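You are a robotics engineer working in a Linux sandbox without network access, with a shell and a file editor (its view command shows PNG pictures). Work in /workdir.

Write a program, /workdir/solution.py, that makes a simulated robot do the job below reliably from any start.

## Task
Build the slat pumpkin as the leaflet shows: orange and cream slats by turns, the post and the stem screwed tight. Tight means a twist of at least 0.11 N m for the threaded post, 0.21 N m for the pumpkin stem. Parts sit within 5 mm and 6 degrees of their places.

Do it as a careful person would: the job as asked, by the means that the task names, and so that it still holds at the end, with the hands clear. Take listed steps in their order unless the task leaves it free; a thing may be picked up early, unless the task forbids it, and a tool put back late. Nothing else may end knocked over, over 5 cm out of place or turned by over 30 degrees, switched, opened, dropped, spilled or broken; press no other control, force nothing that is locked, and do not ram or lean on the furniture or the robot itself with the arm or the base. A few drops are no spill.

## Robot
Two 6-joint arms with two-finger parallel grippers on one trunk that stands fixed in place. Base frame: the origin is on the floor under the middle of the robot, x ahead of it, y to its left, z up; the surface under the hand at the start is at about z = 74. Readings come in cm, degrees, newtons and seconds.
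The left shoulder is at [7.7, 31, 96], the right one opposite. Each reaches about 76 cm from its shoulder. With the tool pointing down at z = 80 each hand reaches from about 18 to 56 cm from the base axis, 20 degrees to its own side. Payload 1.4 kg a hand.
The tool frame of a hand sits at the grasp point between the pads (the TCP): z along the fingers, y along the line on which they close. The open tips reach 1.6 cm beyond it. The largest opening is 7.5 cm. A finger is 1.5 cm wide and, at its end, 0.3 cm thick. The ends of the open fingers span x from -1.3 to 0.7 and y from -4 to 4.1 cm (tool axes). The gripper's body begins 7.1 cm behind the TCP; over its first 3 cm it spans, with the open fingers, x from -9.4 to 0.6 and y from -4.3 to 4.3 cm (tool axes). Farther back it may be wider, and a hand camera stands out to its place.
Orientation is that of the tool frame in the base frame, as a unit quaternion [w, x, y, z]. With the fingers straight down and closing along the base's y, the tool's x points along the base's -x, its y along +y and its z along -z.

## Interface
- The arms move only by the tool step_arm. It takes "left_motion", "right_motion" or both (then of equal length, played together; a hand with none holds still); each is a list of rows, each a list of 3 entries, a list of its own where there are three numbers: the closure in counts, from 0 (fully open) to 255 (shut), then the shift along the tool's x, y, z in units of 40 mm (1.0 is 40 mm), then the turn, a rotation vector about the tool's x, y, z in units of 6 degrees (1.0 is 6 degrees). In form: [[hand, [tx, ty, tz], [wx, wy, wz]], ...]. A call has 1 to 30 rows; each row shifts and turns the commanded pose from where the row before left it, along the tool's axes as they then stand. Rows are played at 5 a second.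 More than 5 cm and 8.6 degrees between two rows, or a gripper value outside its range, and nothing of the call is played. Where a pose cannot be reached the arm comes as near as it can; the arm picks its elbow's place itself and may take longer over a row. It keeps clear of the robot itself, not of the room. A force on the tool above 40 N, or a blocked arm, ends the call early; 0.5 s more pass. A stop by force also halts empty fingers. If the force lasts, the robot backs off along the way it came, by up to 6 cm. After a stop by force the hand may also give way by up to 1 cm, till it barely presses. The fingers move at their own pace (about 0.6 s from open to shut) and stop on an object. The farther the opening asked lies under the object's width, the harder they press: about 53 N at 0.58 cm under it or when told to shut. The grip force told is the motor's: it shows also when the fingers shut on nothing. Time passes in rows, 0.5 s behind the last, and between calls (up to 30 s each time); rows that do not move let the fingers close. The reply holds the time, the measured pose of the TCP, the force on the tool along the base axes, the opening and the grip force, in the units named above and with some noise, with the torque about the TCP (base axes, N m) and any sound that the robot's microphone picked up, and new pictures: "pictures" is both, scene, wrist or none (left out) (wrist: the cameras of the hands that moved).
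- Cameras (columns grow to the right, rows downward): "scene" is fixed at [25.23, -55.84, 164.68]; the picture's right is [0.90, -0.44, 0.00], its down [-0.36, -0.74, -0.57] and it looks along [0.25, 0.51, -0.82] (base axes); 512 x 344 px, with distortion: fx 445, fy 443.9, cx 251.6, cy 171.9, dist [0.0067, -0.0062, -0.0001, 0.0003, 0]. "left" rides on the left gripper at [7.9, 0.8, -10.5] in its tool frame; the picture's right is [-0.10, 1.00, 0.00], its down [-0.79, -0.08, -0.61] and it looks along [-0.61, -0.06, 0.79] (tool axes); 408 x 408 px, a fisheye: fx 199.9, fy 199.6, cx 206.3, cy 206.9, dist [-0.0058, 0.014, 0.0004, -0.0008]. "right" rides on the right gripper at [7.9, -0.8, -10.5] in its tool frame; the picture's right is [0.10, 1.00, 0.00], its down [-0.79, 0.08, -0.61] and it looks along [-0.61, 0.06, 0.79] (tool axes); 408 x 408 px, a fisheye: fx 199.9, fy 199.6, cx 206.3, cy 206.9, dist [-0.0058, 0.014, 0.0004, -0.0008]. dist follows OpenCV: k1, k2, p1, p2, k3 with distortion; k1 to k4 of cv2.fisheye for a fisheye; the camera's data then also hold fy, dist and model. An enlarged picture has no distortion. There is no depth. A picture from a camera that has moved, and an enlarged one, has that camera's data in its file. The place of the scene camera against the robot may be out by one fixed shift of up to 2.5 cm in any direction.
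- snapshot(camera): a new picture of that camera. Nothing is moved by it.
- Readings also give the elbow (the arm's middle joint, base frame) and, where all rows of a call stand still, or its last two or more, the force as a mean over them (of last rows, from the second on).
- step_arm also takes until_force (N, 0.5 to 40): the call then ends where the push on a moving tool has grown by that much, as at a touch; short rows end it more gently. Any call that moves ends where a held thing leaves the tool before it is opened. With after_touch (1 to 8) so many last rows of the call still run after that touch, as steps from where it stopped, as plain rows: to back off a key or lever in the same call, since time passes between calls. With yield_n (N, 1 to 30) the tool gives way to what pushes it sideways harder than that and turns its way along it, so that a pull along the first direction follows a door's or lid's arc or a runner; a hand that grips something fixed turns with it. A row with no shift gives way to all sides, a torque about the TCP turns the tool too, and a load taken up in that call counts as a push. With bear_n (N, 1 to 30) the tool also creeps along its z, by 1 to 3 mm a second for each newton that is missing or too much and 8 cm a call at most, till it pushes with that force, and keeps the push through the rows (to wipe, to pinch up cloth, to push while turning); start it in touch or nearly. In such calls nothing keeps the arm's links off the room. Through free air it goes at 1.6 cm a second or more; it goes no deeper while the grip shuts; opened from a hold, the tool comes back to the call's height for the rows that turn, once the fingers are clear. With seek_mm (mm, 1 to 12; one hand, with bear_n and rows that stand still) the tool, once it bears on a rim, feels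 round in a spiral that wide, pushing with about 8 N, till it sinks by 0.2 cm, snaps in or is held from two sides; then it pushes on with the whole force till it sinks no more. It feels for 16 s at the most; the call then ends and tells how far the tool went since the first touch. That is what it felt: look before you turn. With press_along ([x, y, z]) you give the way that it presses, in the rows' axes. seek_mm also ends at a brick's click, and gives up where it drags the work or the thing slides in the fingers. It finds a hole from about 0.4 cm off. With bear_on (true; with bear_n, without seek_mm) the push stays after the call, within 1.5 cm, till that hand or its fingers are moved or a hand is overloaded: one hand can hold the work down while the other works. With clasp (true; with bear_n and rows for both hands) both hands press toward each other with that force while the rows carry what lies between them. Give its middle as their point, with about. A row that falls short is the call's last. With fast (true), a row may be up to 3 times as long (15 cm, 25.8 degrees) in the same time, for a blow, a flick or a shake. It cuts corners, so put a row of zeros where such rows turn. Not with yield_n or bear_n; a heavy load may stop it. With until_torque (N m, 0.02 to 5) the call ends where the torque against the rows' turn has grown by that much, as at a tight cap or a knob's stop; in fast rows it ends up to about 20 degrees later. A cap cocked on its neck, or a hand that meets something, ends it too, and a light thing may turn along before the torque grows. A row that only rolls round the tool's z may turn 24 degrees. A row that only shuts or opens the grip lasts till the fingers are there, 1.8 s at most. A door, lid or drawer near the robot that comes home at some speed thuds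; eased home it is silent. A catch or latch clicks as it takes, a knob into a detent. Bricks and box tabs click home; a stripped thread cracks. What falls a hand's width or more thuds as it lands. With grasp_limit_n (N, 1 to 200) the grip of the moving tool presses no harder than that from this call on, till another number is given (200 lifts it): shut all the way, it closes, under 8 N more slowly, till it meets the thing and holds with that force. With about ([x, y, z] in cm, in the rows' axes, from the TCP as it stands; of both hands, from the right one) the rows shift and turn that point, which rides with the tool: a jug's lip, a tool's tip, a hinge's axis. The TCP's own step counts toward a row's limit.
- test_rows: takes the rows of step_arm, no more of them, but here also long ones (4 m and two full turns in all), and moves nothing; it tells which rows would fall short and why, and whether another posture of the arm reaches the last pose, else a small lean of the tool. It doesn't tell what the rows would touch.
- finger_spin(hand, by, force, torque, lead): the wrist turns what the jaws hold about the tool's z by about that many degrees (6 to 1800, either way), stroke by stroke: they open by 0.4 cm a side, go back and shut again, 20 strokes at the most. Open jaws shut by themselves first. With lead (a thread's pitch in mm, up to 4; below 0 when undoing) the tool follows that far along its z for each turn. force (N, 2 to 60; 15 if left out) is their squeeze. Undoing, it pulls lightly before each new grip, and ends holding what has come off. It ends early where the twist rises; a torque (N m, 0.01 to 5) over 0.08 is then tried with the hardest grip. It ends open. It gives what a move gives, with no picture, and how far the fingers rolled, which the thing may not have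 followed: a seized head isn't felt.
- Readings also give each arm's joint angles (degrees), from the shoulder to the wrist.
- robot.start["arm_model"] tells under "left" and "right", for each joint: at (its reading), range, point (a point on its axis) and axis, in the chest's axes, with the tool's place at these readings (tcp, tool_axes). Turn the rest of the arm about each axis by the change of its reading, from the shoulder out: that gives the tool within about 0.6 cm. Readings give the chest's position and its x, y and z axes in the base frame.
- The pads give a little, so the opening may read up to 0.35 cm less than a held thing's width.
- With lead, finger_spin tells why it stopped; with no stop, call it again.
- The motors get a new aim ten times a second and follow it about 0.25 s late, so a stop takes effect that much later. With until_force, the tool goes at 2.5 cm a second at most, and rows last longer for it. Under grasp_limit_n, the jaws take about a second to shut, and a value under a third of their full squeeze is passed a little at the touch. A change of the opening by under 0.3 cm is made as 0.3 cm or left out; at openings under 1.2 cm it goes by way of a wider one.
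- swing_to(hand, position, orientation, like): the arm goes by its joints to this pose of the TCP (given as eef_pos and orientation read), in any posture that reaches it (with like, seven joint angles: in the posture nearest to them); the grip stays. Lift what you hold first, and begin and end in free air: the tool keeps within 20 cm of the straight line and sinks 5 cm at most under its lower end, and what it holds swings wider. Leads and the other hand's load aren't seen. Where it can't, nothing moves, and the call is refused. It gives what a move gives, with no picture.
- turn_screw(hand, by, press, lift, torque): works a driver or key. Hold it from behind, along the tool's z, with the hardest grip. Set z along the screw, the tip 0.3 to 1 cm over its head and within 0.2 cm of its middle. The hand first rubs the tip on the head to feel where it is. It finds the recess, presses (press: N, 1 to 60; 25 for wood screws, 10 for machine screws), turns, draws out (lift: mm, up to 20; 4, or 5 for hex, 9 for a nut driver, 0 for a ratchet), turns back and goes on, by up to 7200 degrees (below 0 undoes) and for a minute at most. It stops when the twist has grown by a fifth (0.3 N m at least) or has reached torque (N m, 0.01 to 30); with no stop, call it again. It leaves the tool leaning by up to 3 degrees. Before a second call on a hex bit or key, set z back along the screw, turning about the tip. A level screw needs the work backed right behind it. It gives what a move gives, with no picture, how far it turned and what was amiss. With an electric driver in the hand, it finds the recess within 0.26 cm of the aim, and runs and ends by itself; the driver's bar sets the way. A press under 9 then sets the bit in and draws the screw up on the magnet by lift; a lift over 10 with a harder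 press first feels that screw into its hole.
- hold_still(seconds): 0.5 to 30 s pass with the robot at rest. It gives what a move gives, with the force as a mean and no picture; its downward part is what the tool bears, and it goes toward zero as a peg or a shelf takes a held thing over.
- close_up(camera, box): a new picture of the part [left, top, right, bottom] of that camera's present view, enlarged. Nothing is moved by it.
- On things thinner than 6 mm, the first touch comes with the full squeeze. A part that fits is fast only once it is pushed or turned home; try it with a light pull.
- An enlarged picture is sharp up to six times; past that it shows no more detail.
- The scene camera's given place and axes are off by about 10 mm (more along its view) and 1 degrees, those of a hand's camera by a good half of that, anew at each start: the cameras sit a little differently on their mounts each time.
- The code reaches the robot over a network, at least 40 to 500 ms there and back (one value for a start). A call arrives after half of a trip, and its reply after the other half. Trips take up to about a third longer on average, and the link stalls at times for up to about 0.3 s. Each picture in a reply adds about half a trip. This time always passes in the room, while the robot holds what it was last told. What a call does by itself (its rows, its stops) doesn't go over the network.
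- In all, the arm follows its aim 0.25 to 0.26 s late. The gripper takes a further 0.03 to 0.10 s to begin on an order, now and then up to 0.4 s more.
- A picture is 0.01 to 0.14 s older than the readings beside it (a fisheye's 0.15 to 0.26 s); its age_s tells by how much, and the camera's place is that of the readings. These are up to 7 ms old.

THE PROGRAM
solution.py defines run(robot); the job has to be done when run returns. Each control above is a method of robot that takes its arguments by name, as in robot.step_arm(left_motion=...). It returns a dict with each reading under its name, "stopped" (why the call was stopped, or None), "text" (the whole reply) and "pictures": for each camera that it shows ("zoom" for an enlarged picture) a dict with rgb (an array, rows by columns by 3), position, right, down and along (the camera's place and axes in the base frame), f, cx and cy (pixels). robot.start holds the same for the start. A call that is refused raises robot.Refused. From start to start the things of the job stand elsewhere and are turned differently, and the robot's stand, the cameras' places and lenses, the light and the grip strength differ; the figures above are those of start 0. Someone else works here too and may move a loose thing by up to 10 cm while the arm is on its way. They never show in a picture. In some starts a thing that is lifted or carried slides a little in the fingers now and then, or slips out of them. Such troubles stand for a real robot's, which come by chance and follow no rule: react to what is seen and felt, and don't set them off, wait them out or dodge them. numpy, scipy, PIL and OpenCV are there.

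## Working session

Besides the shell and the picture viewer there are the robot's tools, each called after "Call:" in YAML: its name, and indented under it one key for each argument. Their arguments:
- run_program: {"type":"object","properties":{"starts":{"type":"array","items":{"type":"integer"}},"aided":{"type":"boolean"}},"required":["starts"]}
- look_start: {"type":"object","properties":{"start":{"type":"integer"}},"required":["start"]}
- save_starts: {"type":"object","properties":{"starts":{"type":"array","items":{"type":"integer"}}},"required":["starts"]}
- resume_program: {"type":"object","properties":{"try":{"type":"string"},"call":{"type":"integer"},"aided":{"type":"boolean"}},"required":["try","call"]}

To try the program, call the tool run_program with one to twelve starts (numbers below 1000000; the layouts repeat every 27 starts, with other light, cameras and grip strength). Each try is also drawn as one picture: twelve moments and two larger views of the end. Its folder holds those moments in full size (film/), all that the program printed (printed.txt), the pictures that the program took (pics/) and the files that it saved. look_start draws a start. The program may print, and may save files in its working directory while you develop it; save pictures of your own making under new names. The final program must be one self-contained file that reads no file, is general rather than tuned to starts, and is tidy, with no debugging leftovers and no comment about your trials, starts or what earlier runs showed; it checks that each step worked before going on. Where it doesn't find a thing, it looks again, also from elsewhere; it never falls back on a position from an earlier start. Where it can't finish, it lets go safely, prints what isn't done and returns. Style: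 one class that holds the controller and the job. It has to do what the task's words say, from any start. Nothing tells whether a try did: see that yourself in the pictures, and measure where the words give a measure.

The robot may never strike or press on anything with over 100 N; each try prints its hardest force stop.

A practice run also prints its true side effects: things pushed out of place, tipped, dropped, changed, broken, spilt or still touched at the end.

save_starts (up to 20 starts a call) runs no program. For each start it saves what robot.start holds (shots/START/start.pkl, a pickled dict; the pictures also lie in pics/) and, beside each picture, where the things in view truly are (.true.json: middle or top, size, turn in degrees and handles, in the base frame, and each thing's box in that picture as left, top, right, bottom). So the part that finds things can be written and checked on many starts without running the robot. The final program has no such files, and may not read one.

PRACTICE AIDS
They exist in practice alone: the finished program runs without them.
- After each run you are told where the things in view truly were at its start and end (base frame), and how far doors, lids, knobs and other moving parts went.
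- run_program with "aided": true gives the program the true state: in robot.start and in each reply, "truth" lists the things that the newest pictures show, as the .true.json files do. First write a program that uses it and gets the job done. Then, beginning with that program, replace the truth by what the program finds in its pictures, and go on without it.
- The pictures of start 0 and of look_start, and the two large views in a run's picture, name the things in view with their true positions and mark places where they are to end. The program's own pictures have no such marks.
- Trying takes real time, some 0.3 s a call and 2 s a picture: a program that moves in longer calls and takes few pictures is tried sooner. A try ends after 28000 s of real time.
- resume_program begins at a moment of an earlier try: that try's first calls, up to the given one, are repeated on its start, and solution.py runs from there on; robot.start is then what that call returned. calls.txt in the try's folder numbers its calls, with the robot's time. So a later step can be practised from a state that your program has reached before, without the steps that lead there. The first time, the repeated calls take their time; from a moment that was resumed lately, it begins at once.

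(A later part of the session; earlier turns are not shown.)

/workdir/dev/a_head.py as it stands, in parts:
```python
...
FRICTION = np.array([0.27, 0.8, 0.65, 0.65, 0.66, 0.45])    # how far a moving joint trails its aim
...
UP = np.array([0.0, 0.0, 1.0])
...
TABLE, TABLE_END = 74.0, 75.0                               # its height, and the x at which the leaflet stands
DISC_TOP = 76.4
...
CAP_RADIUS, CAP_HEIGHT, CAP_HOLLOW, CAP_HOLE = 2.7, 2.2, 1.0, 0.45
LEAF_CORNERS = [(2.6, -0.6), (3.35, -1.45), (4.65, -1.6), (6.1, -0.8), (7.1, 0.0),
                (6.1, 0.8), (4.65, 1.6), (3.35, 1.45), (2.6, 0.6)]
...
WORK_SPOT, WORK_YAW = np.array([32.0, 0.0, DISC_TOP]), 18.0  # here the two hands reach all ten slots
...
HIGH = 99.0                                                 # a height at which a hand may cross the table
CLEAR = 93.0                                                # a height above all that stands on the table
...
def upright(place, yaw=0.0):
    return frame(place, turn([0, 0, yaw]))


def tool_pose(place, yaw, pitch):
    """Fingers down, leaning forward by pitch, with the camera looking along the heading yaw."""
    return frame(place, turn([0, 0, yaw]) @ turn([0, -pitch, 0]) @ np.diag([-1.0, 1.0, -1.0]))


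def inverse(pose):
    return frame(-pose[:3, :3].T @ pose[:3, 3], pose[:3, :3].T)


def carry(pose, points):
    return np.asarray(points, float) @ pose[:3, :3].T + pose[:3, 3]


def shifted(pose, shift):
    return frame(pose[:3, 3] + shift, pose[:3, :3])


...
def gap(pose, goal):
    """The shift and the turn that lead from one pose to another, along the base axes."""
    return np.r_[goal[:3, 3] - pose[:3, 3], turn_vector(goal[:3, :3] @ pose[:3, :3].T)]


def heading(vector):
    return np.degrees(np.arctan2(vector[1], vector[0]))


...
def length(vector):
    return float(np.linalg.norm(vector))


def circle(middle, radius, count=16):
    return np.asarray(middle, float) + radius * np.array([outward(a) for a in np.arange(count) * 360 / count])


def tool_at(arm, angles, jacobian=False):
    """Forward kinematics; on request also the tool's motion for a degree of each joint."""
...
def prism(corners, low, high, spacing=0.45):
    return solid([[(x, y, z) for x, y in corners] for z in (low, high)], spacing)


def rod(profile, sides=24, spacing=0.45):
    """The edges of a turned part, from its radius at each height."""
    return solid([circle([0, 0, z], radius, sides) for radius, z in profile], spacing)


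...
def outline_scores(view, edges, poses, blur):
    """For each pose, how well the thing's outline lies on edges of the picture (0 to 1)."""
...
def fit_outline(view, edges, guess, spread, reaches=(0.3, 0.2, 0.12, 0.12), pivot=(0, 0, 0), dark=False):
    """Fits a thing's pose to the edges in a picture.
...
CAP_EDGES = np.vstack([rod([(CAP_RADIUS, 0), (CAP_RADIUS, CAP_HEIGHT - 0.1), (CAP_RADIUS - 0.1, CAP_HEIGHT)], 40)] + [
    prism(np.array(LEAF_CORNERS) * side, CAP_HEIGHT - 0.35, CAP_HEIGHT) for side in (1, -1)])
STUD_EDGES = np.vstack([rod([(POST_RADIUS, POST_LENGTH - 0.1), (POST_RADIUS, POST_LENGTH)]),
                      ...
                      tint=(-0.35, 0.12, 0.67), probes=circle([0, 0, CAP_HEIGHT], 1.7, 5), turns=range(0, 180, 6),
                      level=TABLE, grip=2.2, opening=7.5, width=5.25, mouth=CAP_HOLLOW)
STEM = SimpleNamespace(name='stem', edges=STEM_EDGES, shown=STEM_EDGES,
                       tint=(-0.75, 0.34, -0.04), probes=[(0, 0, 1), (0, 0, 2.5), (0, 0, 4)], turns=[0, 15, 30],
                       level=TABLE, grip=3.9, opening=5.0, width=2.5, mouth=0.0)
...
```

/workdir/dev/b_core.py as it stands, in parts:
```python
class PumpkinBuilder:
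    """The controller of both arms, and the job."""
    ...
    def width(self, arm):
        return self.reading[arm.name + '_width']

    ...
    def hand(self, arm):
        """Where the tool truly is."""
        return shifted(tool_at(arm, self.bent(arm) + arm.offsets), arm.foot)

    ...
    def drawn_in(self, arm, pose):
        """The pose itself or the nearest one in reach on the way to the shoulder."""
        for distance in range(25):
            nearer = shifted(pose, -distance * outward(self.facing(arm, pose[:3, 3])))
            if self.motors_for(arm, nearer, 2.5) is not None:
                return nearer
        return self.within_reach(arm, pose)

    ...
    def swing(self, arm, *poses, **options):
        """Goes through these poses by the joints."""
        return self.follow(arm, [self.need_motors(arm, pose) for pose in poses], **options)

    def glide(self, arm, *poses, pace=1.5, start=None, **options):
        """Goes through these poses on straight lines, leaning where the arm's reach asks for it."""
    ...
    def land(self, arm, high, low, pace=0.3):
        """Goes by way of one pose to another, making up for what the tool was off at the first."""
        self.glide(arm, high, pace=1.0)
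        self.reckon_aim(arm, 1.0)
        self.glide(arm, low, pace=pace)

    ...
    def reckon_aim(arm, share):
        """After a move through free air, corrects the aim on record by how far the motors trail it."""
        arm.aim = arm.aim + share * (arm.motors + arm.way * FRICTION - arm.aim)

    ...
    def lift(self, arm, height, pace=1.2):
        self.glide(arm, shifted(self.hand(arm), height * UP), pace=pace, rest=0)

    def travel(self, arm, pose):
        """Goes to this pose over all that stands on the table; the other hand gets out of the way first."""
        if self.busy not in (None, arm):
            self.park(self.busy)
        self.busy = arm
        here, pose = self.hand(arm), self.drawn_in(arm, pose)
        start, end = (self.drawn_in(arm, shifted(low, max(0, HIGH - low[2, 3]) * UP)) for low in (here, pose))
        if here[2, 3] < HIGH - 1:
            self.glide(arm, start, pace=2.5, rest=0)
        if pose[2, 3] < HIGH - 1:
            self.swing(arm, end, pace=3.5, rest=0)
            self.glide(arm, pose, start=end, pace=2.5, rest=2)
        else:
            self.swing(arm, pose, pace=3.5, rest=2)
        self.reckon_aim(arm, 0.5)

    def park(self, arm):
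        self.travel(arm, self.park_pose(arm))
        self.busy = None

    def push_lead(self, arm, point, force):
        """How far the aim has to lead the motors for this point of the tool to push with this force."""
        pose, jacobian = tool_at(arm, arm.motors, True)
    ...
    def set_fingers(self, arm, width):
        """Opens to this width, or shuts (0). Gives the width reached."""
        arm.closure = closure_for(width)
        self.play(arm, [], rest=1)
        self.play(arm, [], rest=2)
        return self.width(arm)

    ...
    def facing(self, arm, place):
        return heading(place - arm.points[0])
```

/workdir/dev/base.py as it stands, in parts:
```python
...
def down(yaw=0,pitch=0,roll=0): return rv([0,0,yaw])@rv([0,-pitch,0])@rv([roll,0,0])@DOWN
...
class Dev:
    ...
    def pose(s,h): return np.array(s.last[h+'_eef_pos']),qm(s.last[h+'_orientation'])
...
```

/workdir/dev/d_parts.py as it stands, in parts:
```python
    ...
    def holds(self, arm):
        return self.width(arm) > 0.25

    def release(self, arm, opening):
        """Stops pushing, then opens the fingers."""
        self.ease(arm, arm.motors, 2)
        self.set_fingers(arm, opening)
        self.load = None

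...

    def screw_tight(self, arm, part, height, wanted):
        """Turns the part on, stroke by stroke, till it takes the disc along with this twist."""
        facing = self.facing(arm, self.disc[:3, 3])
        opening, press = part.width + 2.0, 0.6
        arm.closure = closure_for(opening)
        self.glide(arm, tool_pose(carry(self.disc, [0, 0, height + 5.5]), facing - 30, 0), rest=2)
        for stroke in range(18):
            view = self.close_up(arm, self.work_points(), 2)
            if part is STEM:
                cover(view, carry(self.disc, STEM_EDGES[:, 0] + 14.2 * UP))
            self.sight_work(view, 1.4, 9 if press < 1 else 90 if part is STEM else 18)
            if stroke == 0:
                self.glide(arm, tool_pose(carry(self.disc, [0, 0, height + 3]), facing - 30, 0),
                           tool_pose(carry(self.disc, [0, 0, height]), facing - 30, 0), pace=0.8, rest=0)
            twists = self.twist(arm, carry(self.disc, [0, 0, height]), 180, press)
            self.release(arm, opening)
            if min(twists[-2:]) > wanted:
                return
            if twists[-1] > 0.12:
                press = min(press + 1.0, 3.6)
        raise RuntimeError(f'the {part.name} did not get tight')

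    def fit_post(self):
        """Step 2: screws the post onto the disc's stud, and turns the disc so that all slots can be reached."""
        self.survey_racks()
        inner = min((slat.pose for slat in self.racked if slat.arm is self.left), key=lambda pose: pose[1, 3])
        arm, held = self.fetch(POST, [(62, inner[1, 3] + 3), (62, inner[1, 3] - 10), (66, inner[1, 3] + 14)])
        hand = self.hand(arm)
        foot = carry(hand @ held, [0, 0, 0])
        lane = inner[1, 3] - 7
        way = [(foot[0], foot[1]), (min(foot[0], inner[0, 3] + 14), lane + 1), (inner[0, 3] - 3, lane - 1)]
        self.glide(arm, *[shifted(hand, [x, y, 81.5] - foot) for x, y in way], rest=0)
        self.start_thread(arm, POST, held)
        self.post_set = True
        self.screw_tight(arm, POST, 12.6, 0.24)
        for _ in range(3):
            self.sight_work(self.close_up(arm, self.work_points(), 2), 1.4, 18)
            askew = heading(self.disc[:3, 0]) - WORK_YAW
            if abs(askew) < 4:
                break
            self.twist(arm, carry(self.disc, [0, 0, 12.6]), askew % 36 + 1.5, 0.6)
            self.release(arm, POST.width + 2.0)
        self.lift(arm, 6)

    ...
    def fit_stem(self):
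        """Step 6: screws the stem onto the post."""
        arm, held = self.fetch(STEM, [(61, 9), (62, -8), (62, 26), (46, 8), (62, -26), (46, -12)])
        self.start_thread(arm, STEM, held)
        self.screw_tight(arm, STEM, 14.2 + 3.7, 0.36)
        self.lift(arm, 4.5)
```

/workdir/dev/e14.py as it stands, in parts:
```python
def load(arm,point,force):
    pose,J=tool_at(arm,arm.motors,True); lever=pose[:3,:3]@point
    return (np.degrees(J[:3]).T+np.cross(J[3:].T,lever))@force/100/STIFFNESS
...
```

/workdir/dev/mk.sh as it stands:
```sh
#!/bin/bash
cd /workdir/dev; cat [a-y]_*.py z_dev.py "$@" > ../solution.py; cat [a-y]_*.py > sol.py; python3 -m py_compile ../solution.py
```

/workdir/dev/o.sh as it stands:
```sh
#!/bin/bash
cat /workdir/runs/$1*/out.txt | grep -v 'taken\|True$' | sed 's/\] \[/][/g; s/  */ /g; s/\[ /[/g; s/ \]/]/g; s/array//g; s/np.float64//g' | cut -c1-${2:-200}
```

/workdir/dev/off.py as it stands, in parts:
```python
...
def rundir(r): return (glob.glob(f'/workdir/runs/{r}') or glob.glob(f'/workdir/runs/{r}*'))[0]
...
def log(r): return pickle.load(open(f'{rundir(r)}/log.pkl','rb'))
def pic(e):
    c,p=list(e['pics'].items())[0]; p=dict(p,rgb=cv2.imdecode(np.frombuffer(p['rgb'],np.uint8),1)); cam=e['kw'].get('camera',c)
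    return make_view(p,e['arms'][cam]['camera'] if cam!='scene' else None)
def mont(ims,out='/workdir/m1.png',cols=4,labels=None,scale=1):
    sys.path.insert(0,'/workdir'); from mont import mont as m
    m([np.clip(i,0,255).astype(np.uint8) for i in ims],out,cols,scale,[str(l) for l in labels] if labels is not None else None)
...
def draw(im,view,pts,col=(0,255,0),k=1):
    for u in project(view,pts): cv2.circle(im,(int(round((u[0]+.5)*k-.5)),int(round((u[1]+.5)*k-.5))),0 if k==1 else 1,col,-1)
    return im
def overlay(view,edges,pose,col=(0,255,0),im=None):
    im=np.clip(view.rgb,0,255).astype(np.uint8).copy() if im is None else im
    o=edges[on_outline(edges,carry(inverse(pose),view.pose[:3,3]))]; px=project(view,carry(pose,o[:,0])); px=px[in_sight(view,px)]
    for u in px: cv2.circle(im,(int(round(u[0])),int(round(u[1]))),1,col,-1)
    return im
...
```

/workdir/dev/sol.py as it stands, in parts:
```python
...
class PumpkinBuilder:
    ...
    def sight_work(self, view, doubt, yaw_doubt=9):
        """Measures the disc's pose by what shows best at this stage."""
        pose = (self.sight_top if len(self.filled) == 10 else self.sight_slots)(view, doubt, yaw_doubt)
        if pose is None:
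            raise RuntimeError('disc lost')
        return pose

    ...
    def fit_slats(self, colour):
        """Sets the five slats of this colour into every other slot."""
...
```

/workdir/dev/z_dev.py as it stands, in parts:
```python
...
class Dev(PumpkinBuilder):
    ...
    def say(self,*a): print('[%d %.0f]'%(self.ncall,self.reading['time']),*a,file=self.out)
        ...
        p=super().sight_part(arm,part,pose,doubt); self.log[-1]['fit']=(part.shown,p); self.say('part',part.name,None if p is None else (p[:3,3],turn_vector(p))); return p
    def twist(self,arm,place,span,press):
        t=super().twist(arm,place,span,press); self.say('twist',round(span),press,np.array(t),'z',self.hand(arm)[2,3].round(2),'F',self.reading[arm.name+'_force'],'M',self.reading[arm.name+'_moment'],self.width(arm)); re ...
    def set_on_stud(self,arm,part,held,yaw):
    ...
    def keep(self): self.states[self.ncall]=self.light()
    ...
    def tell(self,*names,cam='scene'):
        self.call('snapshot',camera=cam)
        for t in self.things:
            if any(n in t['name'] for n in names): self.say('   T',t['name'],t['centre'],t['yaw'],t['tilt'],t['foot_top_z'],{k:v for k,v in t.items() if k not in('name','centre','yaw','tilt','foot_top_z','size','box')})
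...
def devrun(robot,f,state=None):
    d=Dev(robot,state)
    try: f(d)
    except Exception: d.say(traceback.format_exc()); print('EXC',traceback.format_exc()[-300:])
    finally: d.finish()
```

Call:
resume_program:
  try: "021_start3"
  call: 715
  aided: true

```text
start 3: the program ran to its end; ended at 1664 s after 185 calls; force stops 0; side effects: none; picture: runs/027_start3/film.png
truly, at the start (base frame, cm): slotted disc middle [49.1, -3.8, 75.8], turned -23.0 degrees; orange pumpkin slat middle [50.5, 28.7, 81.7], turned 0.0 degrees; cream pumpkin slat middle [50.5, 24.6, 81.7], turned 0.0 degrees; orange pumpkin slat middle [50.5, -26.4, 81.7], turned 0.0 degrees; cream pumpkin slat middle [50.5, 16.4, 81.7], turned 0.0 degrees; orange pumpkin slat middle [50.5, 20.5, 81.7], turned 0.0 degrees; cream pumpkin slat middle [50.5, -22.3, 81.7], turned 0.0 degrees; orange pumpkin slat middle [50.5, 12.3, 81.7], turned 0.0 degrees; cream pumpkin slat middle [50.5, -38.7, 81.7], turned 0.0 degrees; orange pumpkin slat middle [50.5, -34.6, 81.7], turned 0.0 degrees; cream pumpkin slat middle [50.5, -30.5, 81.7], turned 0.0 degrees; leaf cap middle [63.0, -24.6, 75.1], turned -63.0 degrees; threaded post middle [62.5, 15.0, 82.2], turned -90.0 degrees; pumpkin stem middle [65.1, -13.3, 76.4], turned -94.0 degrees; bow tie joiner middle [45.5, 41.9, 75.6], turned -90.0 degrees; bow tie joiner middle [45.5, 48.3, 75.6], turned -90.0 degrees
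truly, at the end (base frame, cm): slotted disc middle [36.9, -6.6, 75.8], turned -142.0 degrees; orange pumpkin slat middle [35.1, -1.7, 82.1], turned 110.0 degrees; cream pumpkin slat middle [32.6, -3.7, 82.1], turned 146.0 degrees; orange pumpkin slat middle [41.0, -3.4, 82.1], turned 39.0 degrees; cream pumpkin slat middle [38.7, -11.5, 82.1], turned -70.0 degrees; orange pumpkin slat middle [31.7, -6.8, 82.1], turned -178.0 degrees; cream pumpkin slat middle [38.4, -1.5, 82.1], turned 74.0 degrees; orange pumpkin slat middle [41.2, -9.5, 82.1], turned -34.0 degrees; cream pumpkin slat middle [32.8, -9.8, 82.1], turned -142.0 degrees; orange pumpkin slat middle [35.5, -11.6, 82.1], turned -106.0 degrees; cream pumpkin slat middle [42.1, -6.4, 82.1], turned 2.0 degrees; leaf cap middle [36.9, -6.6, 89.5], turned -70.0 degrees; threaded post middle [36.9, -6.6, 84.1], turned 152.0 degrees; pumpkin stem middle [36.9, -6.6, 93.0], turned -123.0 degrees; bow tie joiner middle [45.5, 41.9, 75.6], turned -90.0 degrees; bow tie joiner middle [45.5, 48.3, 75.6], turned -90.0 degrees
```

```bash
cd /workdir/dev; ./o.sh 027 200
```

```text
[718 1263] part cap (([63.16, -25.25, 73.78]), ([-0.08, 0.15, 117.92]))
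[721 1271] part cap (([63.33, -25.11, 73.89]), ([-0.24, 0.1 , 118.06]))
[726 1282] T leaf cap [60.1, -25.2, 75.1] -74.0 0 [74.0, 76.2] {}
[734 1295] part cap (([60.23, -25.92, 73.65]), ([0.01, 0.13, 107.03]))
[737 1304] part cap (([60.56, -25.65, 73.97]), ([0.31, 0.24, 105.74]))
[742 1313] GRIP cap right -61 16 5.24 [0.46 -0. 1.2]
[747 1324] held cap True [-0.14 -0.05 -0.05][0.1 1.58 0.41]
[747 1324] top (([33.42, -1.99, 91.75]), ([0.2 , -0.05, 22.98]))
[749 1329] peck [33.3 -2.04 90.22] aimed [33.31 -2.09 90.8]
[749 1329] ONSTUD cap
[756 1340] top (([33.51, -1.88, 91.44]), ([-0.06, -0.09, -156.55]))
[757 1340] T slotted disc [33.2, -1.9, 75.8] -49.0 0 [74.0, 77.6] {}
[757 1340] T leaf cap [33.2, -1.9, 89.5] 24.0 0 [88.4, 90.6] {}
[757 1340] CHECKPOINT cap call 757
[764 1355] part stem (([65.21, -13.81, 74.]), ([-0.5 , -0.17, 17.79]))
[767 1361] part stem (([65.33, -13.63, 73.95]), ([-0.42, -0.29, 18.13]))
[772 1369] GRIP stem right 15 30 2.6 [0.01 -0. -0.03]
[777 1379] held stem True [0.3 -0.03 0.06][-0.49 -0.55 1.36]
[777 1379] top (([33.3 , -1.75, 91.49]), ([-0.16, -0.31, -157.27]))
[779 1384] peck [33.35 -2.13 91.52] aimed [33.32 -2.05 91.43]
[781 1388] peck [33.26 -2.03 91.58] aimed [33.29 -1.98 91.43]
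[783 1392] peck [33.26 -2.12 91.56] aimed [33.33 -2. 91.43]
[785 1396] peck [33.51 -1.91 91.54] aimed [33.61 -1.94 91.43]
[787 1400] peck [33.21 -2.11 91.57] aimed [33.17 -2.06 91.43]
[789 1404] peck [33.4 -1.87 91.58] aimed [33.43 -1.8 91.43]
[791 1408] peck [33.14 -2.1 91.56] aimed [33.22 -2.19 91.43]
[793 1412] peck [33.32 -1.8 91.57] aimed [33.26 -1.9 91.43]
[795 1416] peck [33.48 -2.33 90.99] aimed [33.4 -2.35 91.43]
[795 1416] ONSTUD stem
[802 1431] top (([33.49, -1.98, 91.52]), ([-0.1 , 0.02, -156.33]))
[810 1454] twist 180 0.6 [0.12 0.1 0.09] z 93.98 F [2.6, 4.5, 3.3] M [-0.24, 0.0, 0.05] 2.76
[814 1458] top (([33.46, -2.06, 91.48]), ([-0.12, 0. , -156.38]))
[822 1482] twist 180 0.6 [0.14 0.08 0.05] z 94.11 F [1.9, 4.4, 2.9] M [-0.33, 0.28, 0.04] 2.7
[826 1486] top (([33.54, -2.16, 91.51]), ([-0.05, 0.1 , -157.36]))
[834 1511] twist 180 0.6 [0.12 0.07 0.06] z 94.15 F [4.0, 4.6, 3.5] M [-0.3, 0.33, 0.06] 2.67
[838 1515] top (([34.13, -2.47, 91.54]), ([-0.03, 0.15, -163.24]))
[846 1538] twist 180 0.6 [0.13 0.09 0.06] z 94.05 F [3.9, 4.3, 4.2] M [-0.34, 0.33, 0.05] 2.67
[850 1542] top (([34.48, -2.79, 91.53]), ([-0.05, 0.09, -167.14]))
[858 1566] twist 180 0.6 [0.15 0.09 0.07] z 94.15 F [-0.1, -0.2, 0.7] M [-0.06, 0.27, 0.1] 2.6
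[862 1570] top (([35.11, -3.44, 91.53]), ([0.07, 0.11, -174.61]))
[870 1594] twist 180 0.6 [0.19 0.1 0.15] z 94.09 F [5.1, 4.1, 3.5] M [-0.34, 0.3, 0.12] 2.64
[874 1598] top (([35.74, -3.94, 91.5]), ([-0.08, -0.07, 179.02]))
[882 1624] twist 180 1.6 [0.18 0.13 0.15] z 94.03 F [1.7, 3.5, 7.4] M [-0.68, 0.33, 0.08] 2.6
[886 1628] top (([36.25, -4.15, 91.4]), ([-0.15, -0.05, 175.21]))
[894 1653] twist 180 2.6 [0.19 0.62 0.69] z 93.83 F [4.4, -0.1, 11.7] M [-0.93, 0.64, 0.42] 2.6
[899 1659] T slotted disc [36.9, -6.6, 75.8] -142.0 0 [74.0, 77.6] {}
[899 1659] T leaf cap [36.9, -6.6, 89.5] -70.0 0 [88.4, 90.6] {}
[899 1659] T threaded post [36.9, -6.6, 84.1] 152.0 0 [76.4, 91.7] {}
[899 1659] T pumpkin stem [36.9, -6.6, 93.0] -123.0 0 [90.6, 95.4] {}
```

```bash
cd /workdir/dev; cat > t30.py <<'E'
from off import *
import sys
r=sys.argv[1]; a,b_=int(sys.argv[2]),int(sys.argv[3]); name=sys.argv[4]
S=pickle.load(open(rundir(r)+'/states.pkl','rb'))
for e in log(r):
    n=e['n']
    if a<=n<=b_ and e['control']=='step_arm':
        b=PumpkinBuilder.__new__(PumpkinBuilder); b.__dict__.update(pickle.loads(S[n])) if n in S else None
        if n not in S: continue
        arm=getattr(b,name); H=b.hand(arm); res=arm.aim-arm.motors-arm.way*FRICTION
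        g=gap(tool_at(arm,arm.motors),tool_at(arm,arm.motors+res))
        print(n,len(e['kw'][name+'_motion']),'p',H[:3,3],'yaw %.0f'%heading(H[:3,2]-H[:3,0]),'w',b.width(arm),'res',res.round(1),'cart',g[:3].round(1),'F',e['reply'][name+'_force'],e['reply'][name+'_moment'][2])
E
python3 t30.py 027 795 850 right | sed 's/  */ /g'
```

```text
795 10 p [33.51 -2.29 94.87] yaw 99 w 2.64 res [ 0.1 0.1 0.8 -0.7 0.4 -0. ] cart [-0. -0.1 -0.4] F [2.4, 0.7, 5.6] 0.03
796 25 p [33.25 -2. 94.9 ] yaw -20 w 2.64 res [-0.2 0.5 0.3 -0.3 -0.2 0.9] cart [ 0. -0. -0.5] F [-2.3, -4.7, -0.2] 0.1
797 3 p [33.3 -2.06 94.99] yaw -20 w 2.64 res [-0.2 -0.8 0.8 -0.9 -0.7 -0.3] cart [-0.1 0. 0.1] F [-0.9, -0.1, -0.2] 0.04
798 1 p [33.33 -2.07 94.99] yaw -20 w 5.02 res [-0.1 -0.8 0.9 -0.9 -0.6 -0.3] cart [-0.1 0. 0.1] F [0.6, 0.7, 0.7] -0.03
799 2 p [33.33 -2.07 94.99] yaw -20 w 5.02 res [-0.1 -0.8 0.9 -0.9 -0.6 -0.3] cart [-0.1 0. 0.1] F [-0.3, -0.2, 0.3] -0.05
800 5 p [ 33.35 -2.08 100.72] yaw -19 w 5.02 res [0.3 0.2 0.1 0.2 0.2 0.6] cart [-0.1 0. -0.2] F [-3.1, -5.1, -3.2] -0.05
801 11 p [ 33.26 -1.76 100.2 ] yaw 17 w 4.53 res [ 0.1 0.4 0.2 0.1 0.1 -0. ] cart [-0.1 -0. -0.4] F [-2.6, -1.5, -0.9] -0.05
803 8 p [33.39 -2.18 94.16] yaw 15 w 4.53 res [ 0.1 0.4 -0.9 0.6 -0.5 -0. ] cart [-0.1 0.2 0.1] F [3.2, 5.0, 1.1] -0.02
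804 25 p [33.55 -2.09 94.18] yaw 136 w 4.53 res [ 0.2 -0.2 0.1 -0. 0.5 0.4] cart [-0. -0.1 0.1] F [3.3, 3.6, 1.9] -0.05
805 1 p [33.56 -2.08 94.17] yaw 136 w 2.76 res [ 0.2 -0.2 0.1 0.1 0.4 0.4] cart [-0.1 -0.1 0.1] F [3.8, 3.4, 1.1] -0.05
806 2 p [33.55 -2.08 94.16] yaw 136 w 2.76 res [ 0.2 -0.2 0.1 0.1 0.4 0.4] cart [-0. -0.1 0.1] F [4.4, 3.9, 0.8] -0.02
807 2 p [33.52 -2.11 94.13] yaw 136 w 2.76 res [-0. 0.4 0.7 -0.8 -0.1 0.2] cart [-0. -0. -0.6] F [3.4, 4.9, 3.8] 0.0
808 12 p [33.39 -2.16 94.08] yaw 76 w 2.76 res [ 0.2 0.5 0.3 -0.6 0.2 0.7] cart [-0. 0.2 -0.5] F [-3.2, -4.1, 0.3] 0.06
809 12 p [33.29 -2.05 94.05] yaw 16 w 2.76 res [-0. 0.5 0.4 -0.5 -0.1 0.6] cart [ 0. 0.1 -0.5] F [3.1, 2.9, 3.4] 0.08
810 13 p [33.31 -1.96 93.98] yaw -44 w 2.76 res [ 0.2 0.4 0.4 -0.4 0.6 0.5] cart [ 0. -0. -0.5] F [2.6, 4.5, 3.3] 0.05
811 3 p [33.29 -1.95 93.96] yaw -44 w 2.76 res [ 0.2 0.8 -0.6 0.6 0.6 -0.4] cart [-0. -0.1 -0.3] F [-0.9, 0.8, -1.0] 0.03
812 1 p [33.29 -1.95 93.96] yaw -44 w 4.46 res [ 0.2 0.8 -0.6 0.6 0.6 -0.4] cart [-0. -0.1 -0.3] F [-0.6, 0.0, -0.9] -0.02
813 2 p [33.3 -1.95 93.96] yaw -44 w 4.46 res [ 0.2 0.8 -0.6 0.6 0.6 -0.4] cart [-0. -0. -0.3] F [-0.6, -0.3, -0.7] -0.01
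816 6 p [33.72 -2.44 94.29] yaw 136 w 4.46 res [ 0.2 0.2 -0.4 0.3 -0.7 0.4] cart [-0.3 0.2 -0. ] F [2.2, 3.6, 1.1] -0.02
817 1 p [33.79 -2.35 94.24] yaw 135 w 2.7 res [ 0.2 0.2 -0.5 0.7 -0.7 0.4] cart [-0.3 0.1 0. ] F [3.5, 3.5, 0.3] -0.02
818 2 p [33.79 -2.35 94.24] yaw 135 w 2.7 res [ 0.2 0.2 -0.5 0.7 -0.7 0.4] cart [-0.3 0.1 0. ] F [2.7, 3.9, 0.2] -0.05
819 2 p [33.75 -2.34 94.23] yaw 135 w 2.7 res [ 0.2 0.6 0.2 -0.2 -0.4 0.4] cart [-0.3 0.1 -0.6] F [4.2, 3.8, 8.6] -0.04
820 12 p [33.29 -2.5 94.17] yaw 76 w 2.7 res [ 0.2 0.5 0.2 -1.1 -0.1 0.8] cart [ 0. 0.4 -0.5] F [-5.5, -5.6, 0.0] 0.06
821 13 p [32.95 -2.17 94.14] yaw 16 w 2.7 res [-0.2 0.5 0.2 -1. 0.4 0.5] cart [ 0.4 0.1 -0.5] F [0.9, 1.8, 1.4] 0.06
822 13 p [33.12 -1.85 94.11] yaw -43 w 2.7 res [-0.2 0.9 -0.2 0.3 0.5 0.3] cart [ 0.2 -0.2 -0.5] F [1.9, 4.4, 2.9] 0.04
823 3 p [33.08 -1.8 94.13] yaw -43 w 2.7 res [ 0.3 0.8 -0.7 0.6 -0.4 -0.5] cart [-0.2 0.2 -0.2] F [-1.0, 0.4, -0.5] -0.04
824 1 p [33.09 -1.8 94.13] yaw -43 w 4.5 res [ 0.3 0.8 -0.7 0.7 -0.4 -0.4] cart [-0.3 0.2 -0.2] F [1.0, 1.9, 2.0] -0.03
825 2 p [33.09 -1.8 94.13] yaw -43 w 4.5 res [ 0.3 0.8 -0.7 0.7 -0.4 -0.4] cart [-0.3 0.2 -0.2] F [0.6, 1.6, 0.4] -0.07
828 6 p [33.82 -2.67 94.3 ] yaw 135 w 4.5 res [ 0.4 0.5 -0.7 0.5 -0.7 0.3] cart [-0.3 0.4 -0. ] F [2.4, 3.2, 0.7] -0.04
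829 1 p [33.94 -2.49 94.26] yaw 135 w 2.67 res [ 0.4 0.5 -0.9 1.1 -0.7 0.8] cart [-0.4 0.2 -0. ] F [1.9, 0.1, -0.2] 0.0
830 2 p [33.94 -2.49 94.26] yaw 135 w 2.67 res [ 0.4 0.5 -0.9 1.1 -0.7 0.8] cart [-0.4 0.2 -0. ] F [1.9, 0.1, 0.3] -0.03
831 2 p [33.95 -2.46 94.23] yaw 135 w 2.67 res [ 0.4 0.6 0.2 -0. -0.5 0.6] cart [-0.4 0.1 -0.5] F [1.3, 1.2, 5.4] 0.02
832 12 p [33.34 -2.66 94.2 ] yaw 76 w 2.67 res [ 0.2 0.6 0.1 -1.1 -0.2 0.7] cart [ 0.1 0.5 -0.5] F [-4.7, -5.0, -0.7] 0.04
833 12 p [32.99 -2.29 94.13] yaw 16 w 2.67 res [-0.1 0.8 -0.2 -0.7 0.5 0.4] cart [ 0.4 0.1 -0.5] F [2.0, 2.9, 2.5] 0.09
834 13 p [33.56 -2.08 94.15] yaw -44 w 2.67 res [0.3 0.6 0.3 0.1 0.5 0.3] cart [-0.2 -0.1 -0.6] F [4.0, 4.6, 3.5] 0.06
835 3 p [33.55 -2.07 94.15] yaw -44 w 2.67 res [ 0.4 0.8 -0.7 0.7 -0.4 -0.4] cart [-0.3 0.2 -0.2] F [-0.1, 1.8, 0.4] -0.06
836 1 p [33.6 -2.11 94.15] yaw -44 w 4.46 res [ 0.5 0.8 -0.7 0.7 -0.4 -0.4] cart [-0.3 0.3 -0.2] F [1.6, 1.5, 0.5] -0.02
837 2 p [33.6 -2.11 94.16] yaw -44 w 4.46 res [ 0.5 0.8 -0.7 0.7 -0.4 -0.4] cart [-0.3 0.3 -0.2] F [0.9, 1.5, 0.2] -0.05
840 6 p [34.37 -2.96 94.2 ] yaw 135 w 4.46 res [ 0.3 0.3 -0.7 0.4 -0.8 0.5] cart [-0.3 0.4 0.1] F [3.4, 4.3, 1.5] -0.01
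841 1 p [34.47 -2.82 94.18] yaw 134 w 2.67 res [ 0.3 0.4 -0.9 1.1 -0.8 0.5] cart [-0.4 0.2 0.1] F [2.4, 2.2, -0.3] -0.04
842 2 p [34.48 -2.82 94.18] yaw 134 w 2.67 res [ 0.3 0.4 -0.9 1.1 -0.8 0.5] cart [-0.4 0.2 0.1] F [2.1, 2.3, -0.4] -0.08
843 2 p [34.47 -2.76 94.16] yaw 134 w 2.67 res [ 0.3 0.5 0.3 -0.2 -0.5 0.4] cart [-0.3 0.1 -0.5] F [1.6, 1.1, 6.1] 0.0
844 12 p [33.96 -3.01 94.16] yaw 75 w 2.67 res [ 0.3 1. -0.4 -0.7 -0.1 0.7] cart [ 0. 0.5 -0.5] F [-5.1, -4.6, -0.5] 0.12
845 12 p [33.61 -2.63 94.11] yaw 15 w 2.67 res [-0. 0.9 -0.2 -0.7 0.5 0.5] cart [ 0.4 0.1 -0.5] F [3.3, 4.9, 3.6] 0.05
846 13 p [34.05 -2.38 94.05] yaw -45 w 2.67 res [ 0.2 0.5 0.3 -0. 0.4 0.4] cart [-0.1 -0.1 -0.5] F [3.9, 4.3, 4.2] 0.05
847 3 p [34.03 -2.37 94.06] yaw -45 w 2.67 res [ 0.4 0.8 -0.7 0.6 -0.4 -0.3] cart [-0.3 0.2 -0.2] F [-1.2, 1.9, -0.8] -0.03
848 1 p [34.07 -2.39 94.04] yaw -45 w 4.46 res [ 0.3 0.8 -0.7 0.7 -0.5 -0.4] cart [-0.3 0.3 -0.2] F [1.0, 0.6, 0.4] -0.01
849 2 p [34.07 -2.41 94.06] yaw -45 w 4.46 res [ 0.4 0.8 -0.6 0.6 -0.5 -0.3] cart [-0.3 0.3 -0.2] F [1.8, 1.7, 1.2] -0.02
```

```bash
cd /workdir/dev; cat > t31.py <<'E'
from off import *
L={e['n']:e for e in log('023')}; L2={e['n']:e for e in log('024')}
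V=[(pic(L[n]),upright([63.3,-25.1,73.8],-63)) for n in (723,725,727)]+[(pic(L2[721]),L2[721]['fit'][1]),(pic(L2[739]),L2[739]['fit2'][1])]
def model(ch,lt,lb,H=2.2,R=2.7):
    return np.vstack([rod([(R,0),(R,H-ch),(R-ch,H)],40,0.2)]+[prism(np.array(LEAF_CORNERS)*s,lb,lt,0.2) for s in (1,-1)])
best=[]
for ch in (0.1,0.15,0.2):
  for lt in (2.2,2.1,2.0,1.9):
    for th in (0.25,0.3,0.35,0.4):
        E=model(ch,lt,lt-th); sc=[]; P=[]
        for v,g in V:
            p,s,dd=fit_outline(v,E,g,[.5,.5,.5,1,1,3],(0.3,0.2,0.1,0.06)); sc.append(outline_scores(v,E,[p],0.02)[0]); P.append(p)
        best.append((np.mean(sc),ch,lt,th,P))
best.sort(key=lambda b:-b[0])
for b in best[:6]: print(np.round(b[:4],3),[np.round(p[2,3],2) for p in b[4]])
_,ch,lt,th,P=best[0]; E=model(ch,lt,lt-th); ims=[]
for (v,g),p in list(zip(V,P))[1:]:
    v.rgb=v.rgb*1.5; im=overlay(v,E,p,(255,0,255)); draw(im,v,carry(p,circle([0,0,2.2],0.45,12)),(255,255,0)); ims.append(im)
mont(ims,cols=2,scale=1.6)
E
python3 t31.py
```

```text
[0.77 0.1  2.1  0.3 ] [np.float64(73.94), np.float64(73.93), np.float64(73.88), np.float64(74.01), np.float64(91.37)]
[0.76 0.15 2.1  0.35] [np.float64(73.95), np.float64(73.95), np.float64(73.9), np.float64(74.06), np.float64(91.38)]
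[0.76 0.1  2.1  0.35] [np.float64(73.94), np.float64(73.94), np.float64(73.9), np.float64(74.0), np.float64(91.34)]
[0.75 0.1  2.1  0.25] [np.float64(73.94), np.float64(73.9), np.float64(73.86), np.float64(73.99), np.float64(91.38)]
[0.75 0.15 2.1  0.3 ] [np.float64(73.96), np.float64(73.94), np.float64(73.88), np.float64(74.03), np.float64(91.4)]
[0.75 0.15 2.1  0.25] [np.float64(73.96), np.float64(73.93), np.float64(73.86), np.float64(74.05), np.float64(91.42)]
```

View /workdir/m1.png

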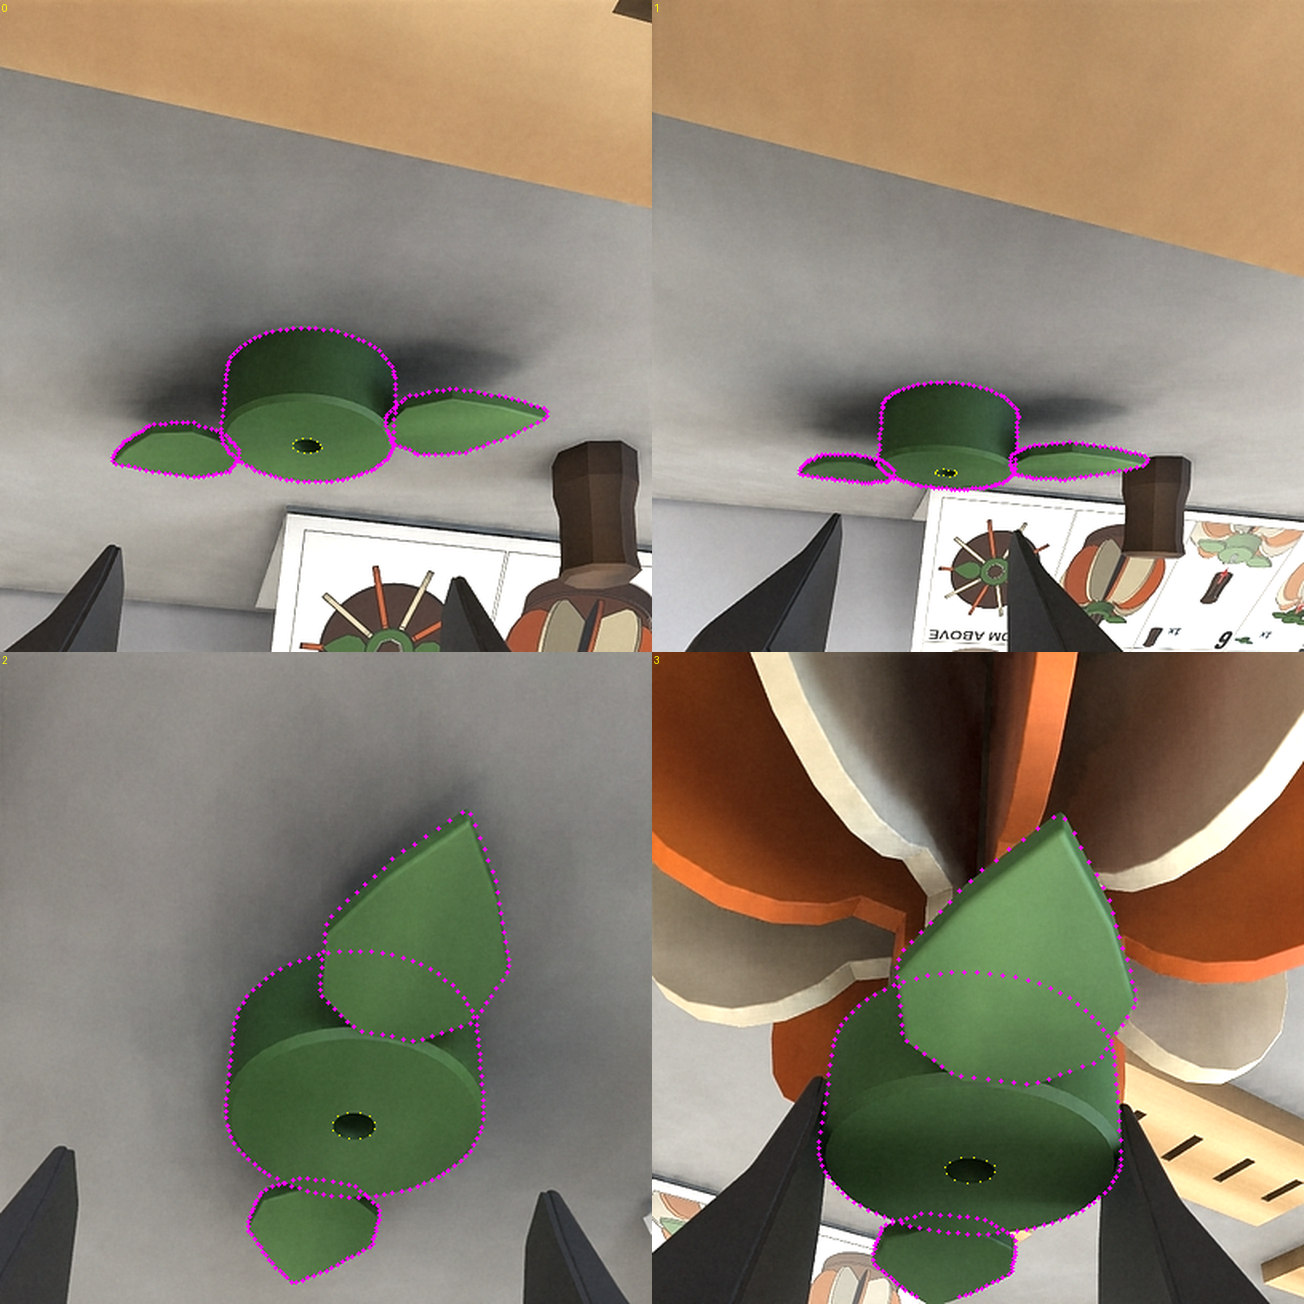

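```bash
cd /workdir/dev; python3 - <<'E'
s=open('a_head.py').read()
s=s.replace("prism(np.array(LEAF_CORNERS) * side, CAP_HEIGHT - 0.35, CAP_HEIGHT)","prism(np.array(LEAF_CORNERS) * side, CAP_HEIGHT - 0.42, CAP_HEIGHT - 0.1)")
s=s.replace("mouth=CAP_HOLLOW","mouth=CAP_HOLLOW")
open('a_head.py','w').write(s)
s=open('b_core.py').read()
a=s.index("        here, pose = self.hand(arm), self.drawn_in(arm, pose)"); b=s.index("    def park(")
s=s[:a]+'''        here, pose = self.hand(arm), self.drawn_in(arm, pose)
        high = HIGH if self.load is None else max(HIGH, CLEAR + self.hang(here))
        start, end = (self.drawn_in(arm, shifted(low, max(0, high - low[2, 3]) * UP)) for low in (here, pose))
        if here[2, 3] < high - 1.5:
            self.glide(arm, start, pace=2.5, rest=0)
        if pose[2, 3] < high - 1.5:
            self.swing(arm, end, pace=3.5, rest=0)
            self.glide(arm, pose, start=end, pace=2.5, rest=2)
        else:
            self.swing(arm, pose, pace=3.5, rest=2)
        self.reckon_aim(arm, 0.5)

    def hang(self, hand):
        """How far the load hangs below the TCP."""
        return -(self.load[:, 0] @ hand[2, :3]).min()

'''+s[b:]
open('b_core.py','w').write(s)
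s=open('d_parts.py').read()
a=s.index("    def twist("); b=s.index("    def screw_tight(")
s=s[:a]+'''    def twist(self, arm, height, span, press):
        """Takes the part on the disc's axis at this height and turns it clockwise, pressing it down.

        The disc is kept at the work spot meanwhile. Gives the twists felt on the way, in N m.
        """
        place = carry(self.disc, [0, 0, height])
        start = self.facing(arm, place) + 90
        self.glide(arm, tool_pose(place, start - 90, 0), tool_pose(place, start - 12, 0), rest=0)
        self.land(arm, tool_pose(place, start - 8, 0), tool_pose(place, start, 0))
        self.set_fingers(arm, 0)
        if not self.holds(arm):
            raise RuntimeError('nothing to turn')
        held = inverse(self.hand(arm)) @ upright(place, start)
        pull = (WORK_SPOT - place) * [1, 1, 0]
        pull *= span / 180 / max(1.0, length(pull))
        poses = [upright(place - press * UP + pull * part, start - span * part) @ inverse(held)
                 for part in np.linspace(0, 1, 1 + int(np.ceil(span / 60)))]
        self.glide(arm, poses[0])
        twists = []
        for here, there in zip(poses, poses[1:]):
            self.glide(arm, there, start=here)
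            twists.append(self.reading[arm.name + '_moment'][2])
        self.disc = upright([*carry(self.hand(arm) @ held, [0, 0, 0])[:2], DISC_TOP], heading(self.disc[:3, 0]))
        return twists

'''+s[b:]
s=s.replace("self.twist(arm, carry(self.disc, [0, 0, height]), 180, press)","self.twist(arm, height, 180, press)").replace("self.twist(arm, carry(self.disc, [0, 0, 12.6]), askew","self.twist(arm, 12.6, askew")
s=s.replace("self.sight_work(view, 1.4, 9 if press < 1 else 90 if part is STEM else 18)","self.sight_work(view, 1.2, 90 if part is STEM else 18)")
s=s.replace("            if twists[-1] > 0.12:\n                press = min(press + 1.0, 3.6)","            if twists[-1] > 0.13:\n                press = min(press + 1.0, 3.6)")
s=s.replace("POST, 12.6, 0.24)","POST, 12.6, 0.2)").replace("14.2 + 3.7, 0.36)","14.2 + 3.7, 0.33)")
open('d_parts.py','w').write(s)
s=open('z_dev.py').read()
s=s.replace("np.array(t),'z'","np.array(t),'lag',round((abs(arm.aim[5]-arm.motors[5])-0.45)*0.175,2),self.disc[:2,3],'z'")
open('z_dev.py','w').write(s)
E
cat > f_job.py <<'E'

    # ---- The whole job ----

    def let_go(self):
        """Sets down whatever is held, beside the pumpkin, and parks the hand."""
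        arm = self.busy
        if arm is None:
            return
        if self.load is not None and self.holds(arm):
            self.lift(arm, 3)
            pitch = np.degrees(np.arccos(-self.hand(arm)[2, 2]))
            spot = tool_pose([34, 24 * arm.side, TABLE], 0, pitch)
            self.travel(arm, shifted(spot, (self.hang(spot) + 2) * UP))
            self.lift(arm, -2.3, pace=0.4)
        self.release(arm, min(7.5, self.width(arm) + 1.5))
        self.lift(arm, 5)
        self.park(arm)

    def steps(self):
        return [('the disc', self.place_disc), ('the post', self.fit_post),
                ('the orange slats', lambda: self.fit_slats('orange')),
                ('the cream slats', lambda: self.fit_slats('cream')),
                ('the leaf cap', self.fit_cap), ('the stem', self.fit_stem)]

    def build(self):
        steps = self.steps()
        try:
            while steps:
                steps[0][1]()
                steps.pop(0)
            print('The pumpkin is built.')
        except (RuntimeError, self.robot.Refused) as trouble:
            print(f'Stopped: {trouble}. Not done: {", ".join(name for name, _ in steps)}.')
        self.let_go()
E
cat > e23.py <<'E'
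def job(d,first=0):
    for name,step in d.steps()[first:]:
        d.say('STEP',name); d.keep(); step()
        if d.robot.start.get('truth'): d.tell('disc','post')
    d.let_go(); print('done')
def run(robot): devrun(robot,job)
E
./mk.sh e23.py
```

```text
(no output)
```

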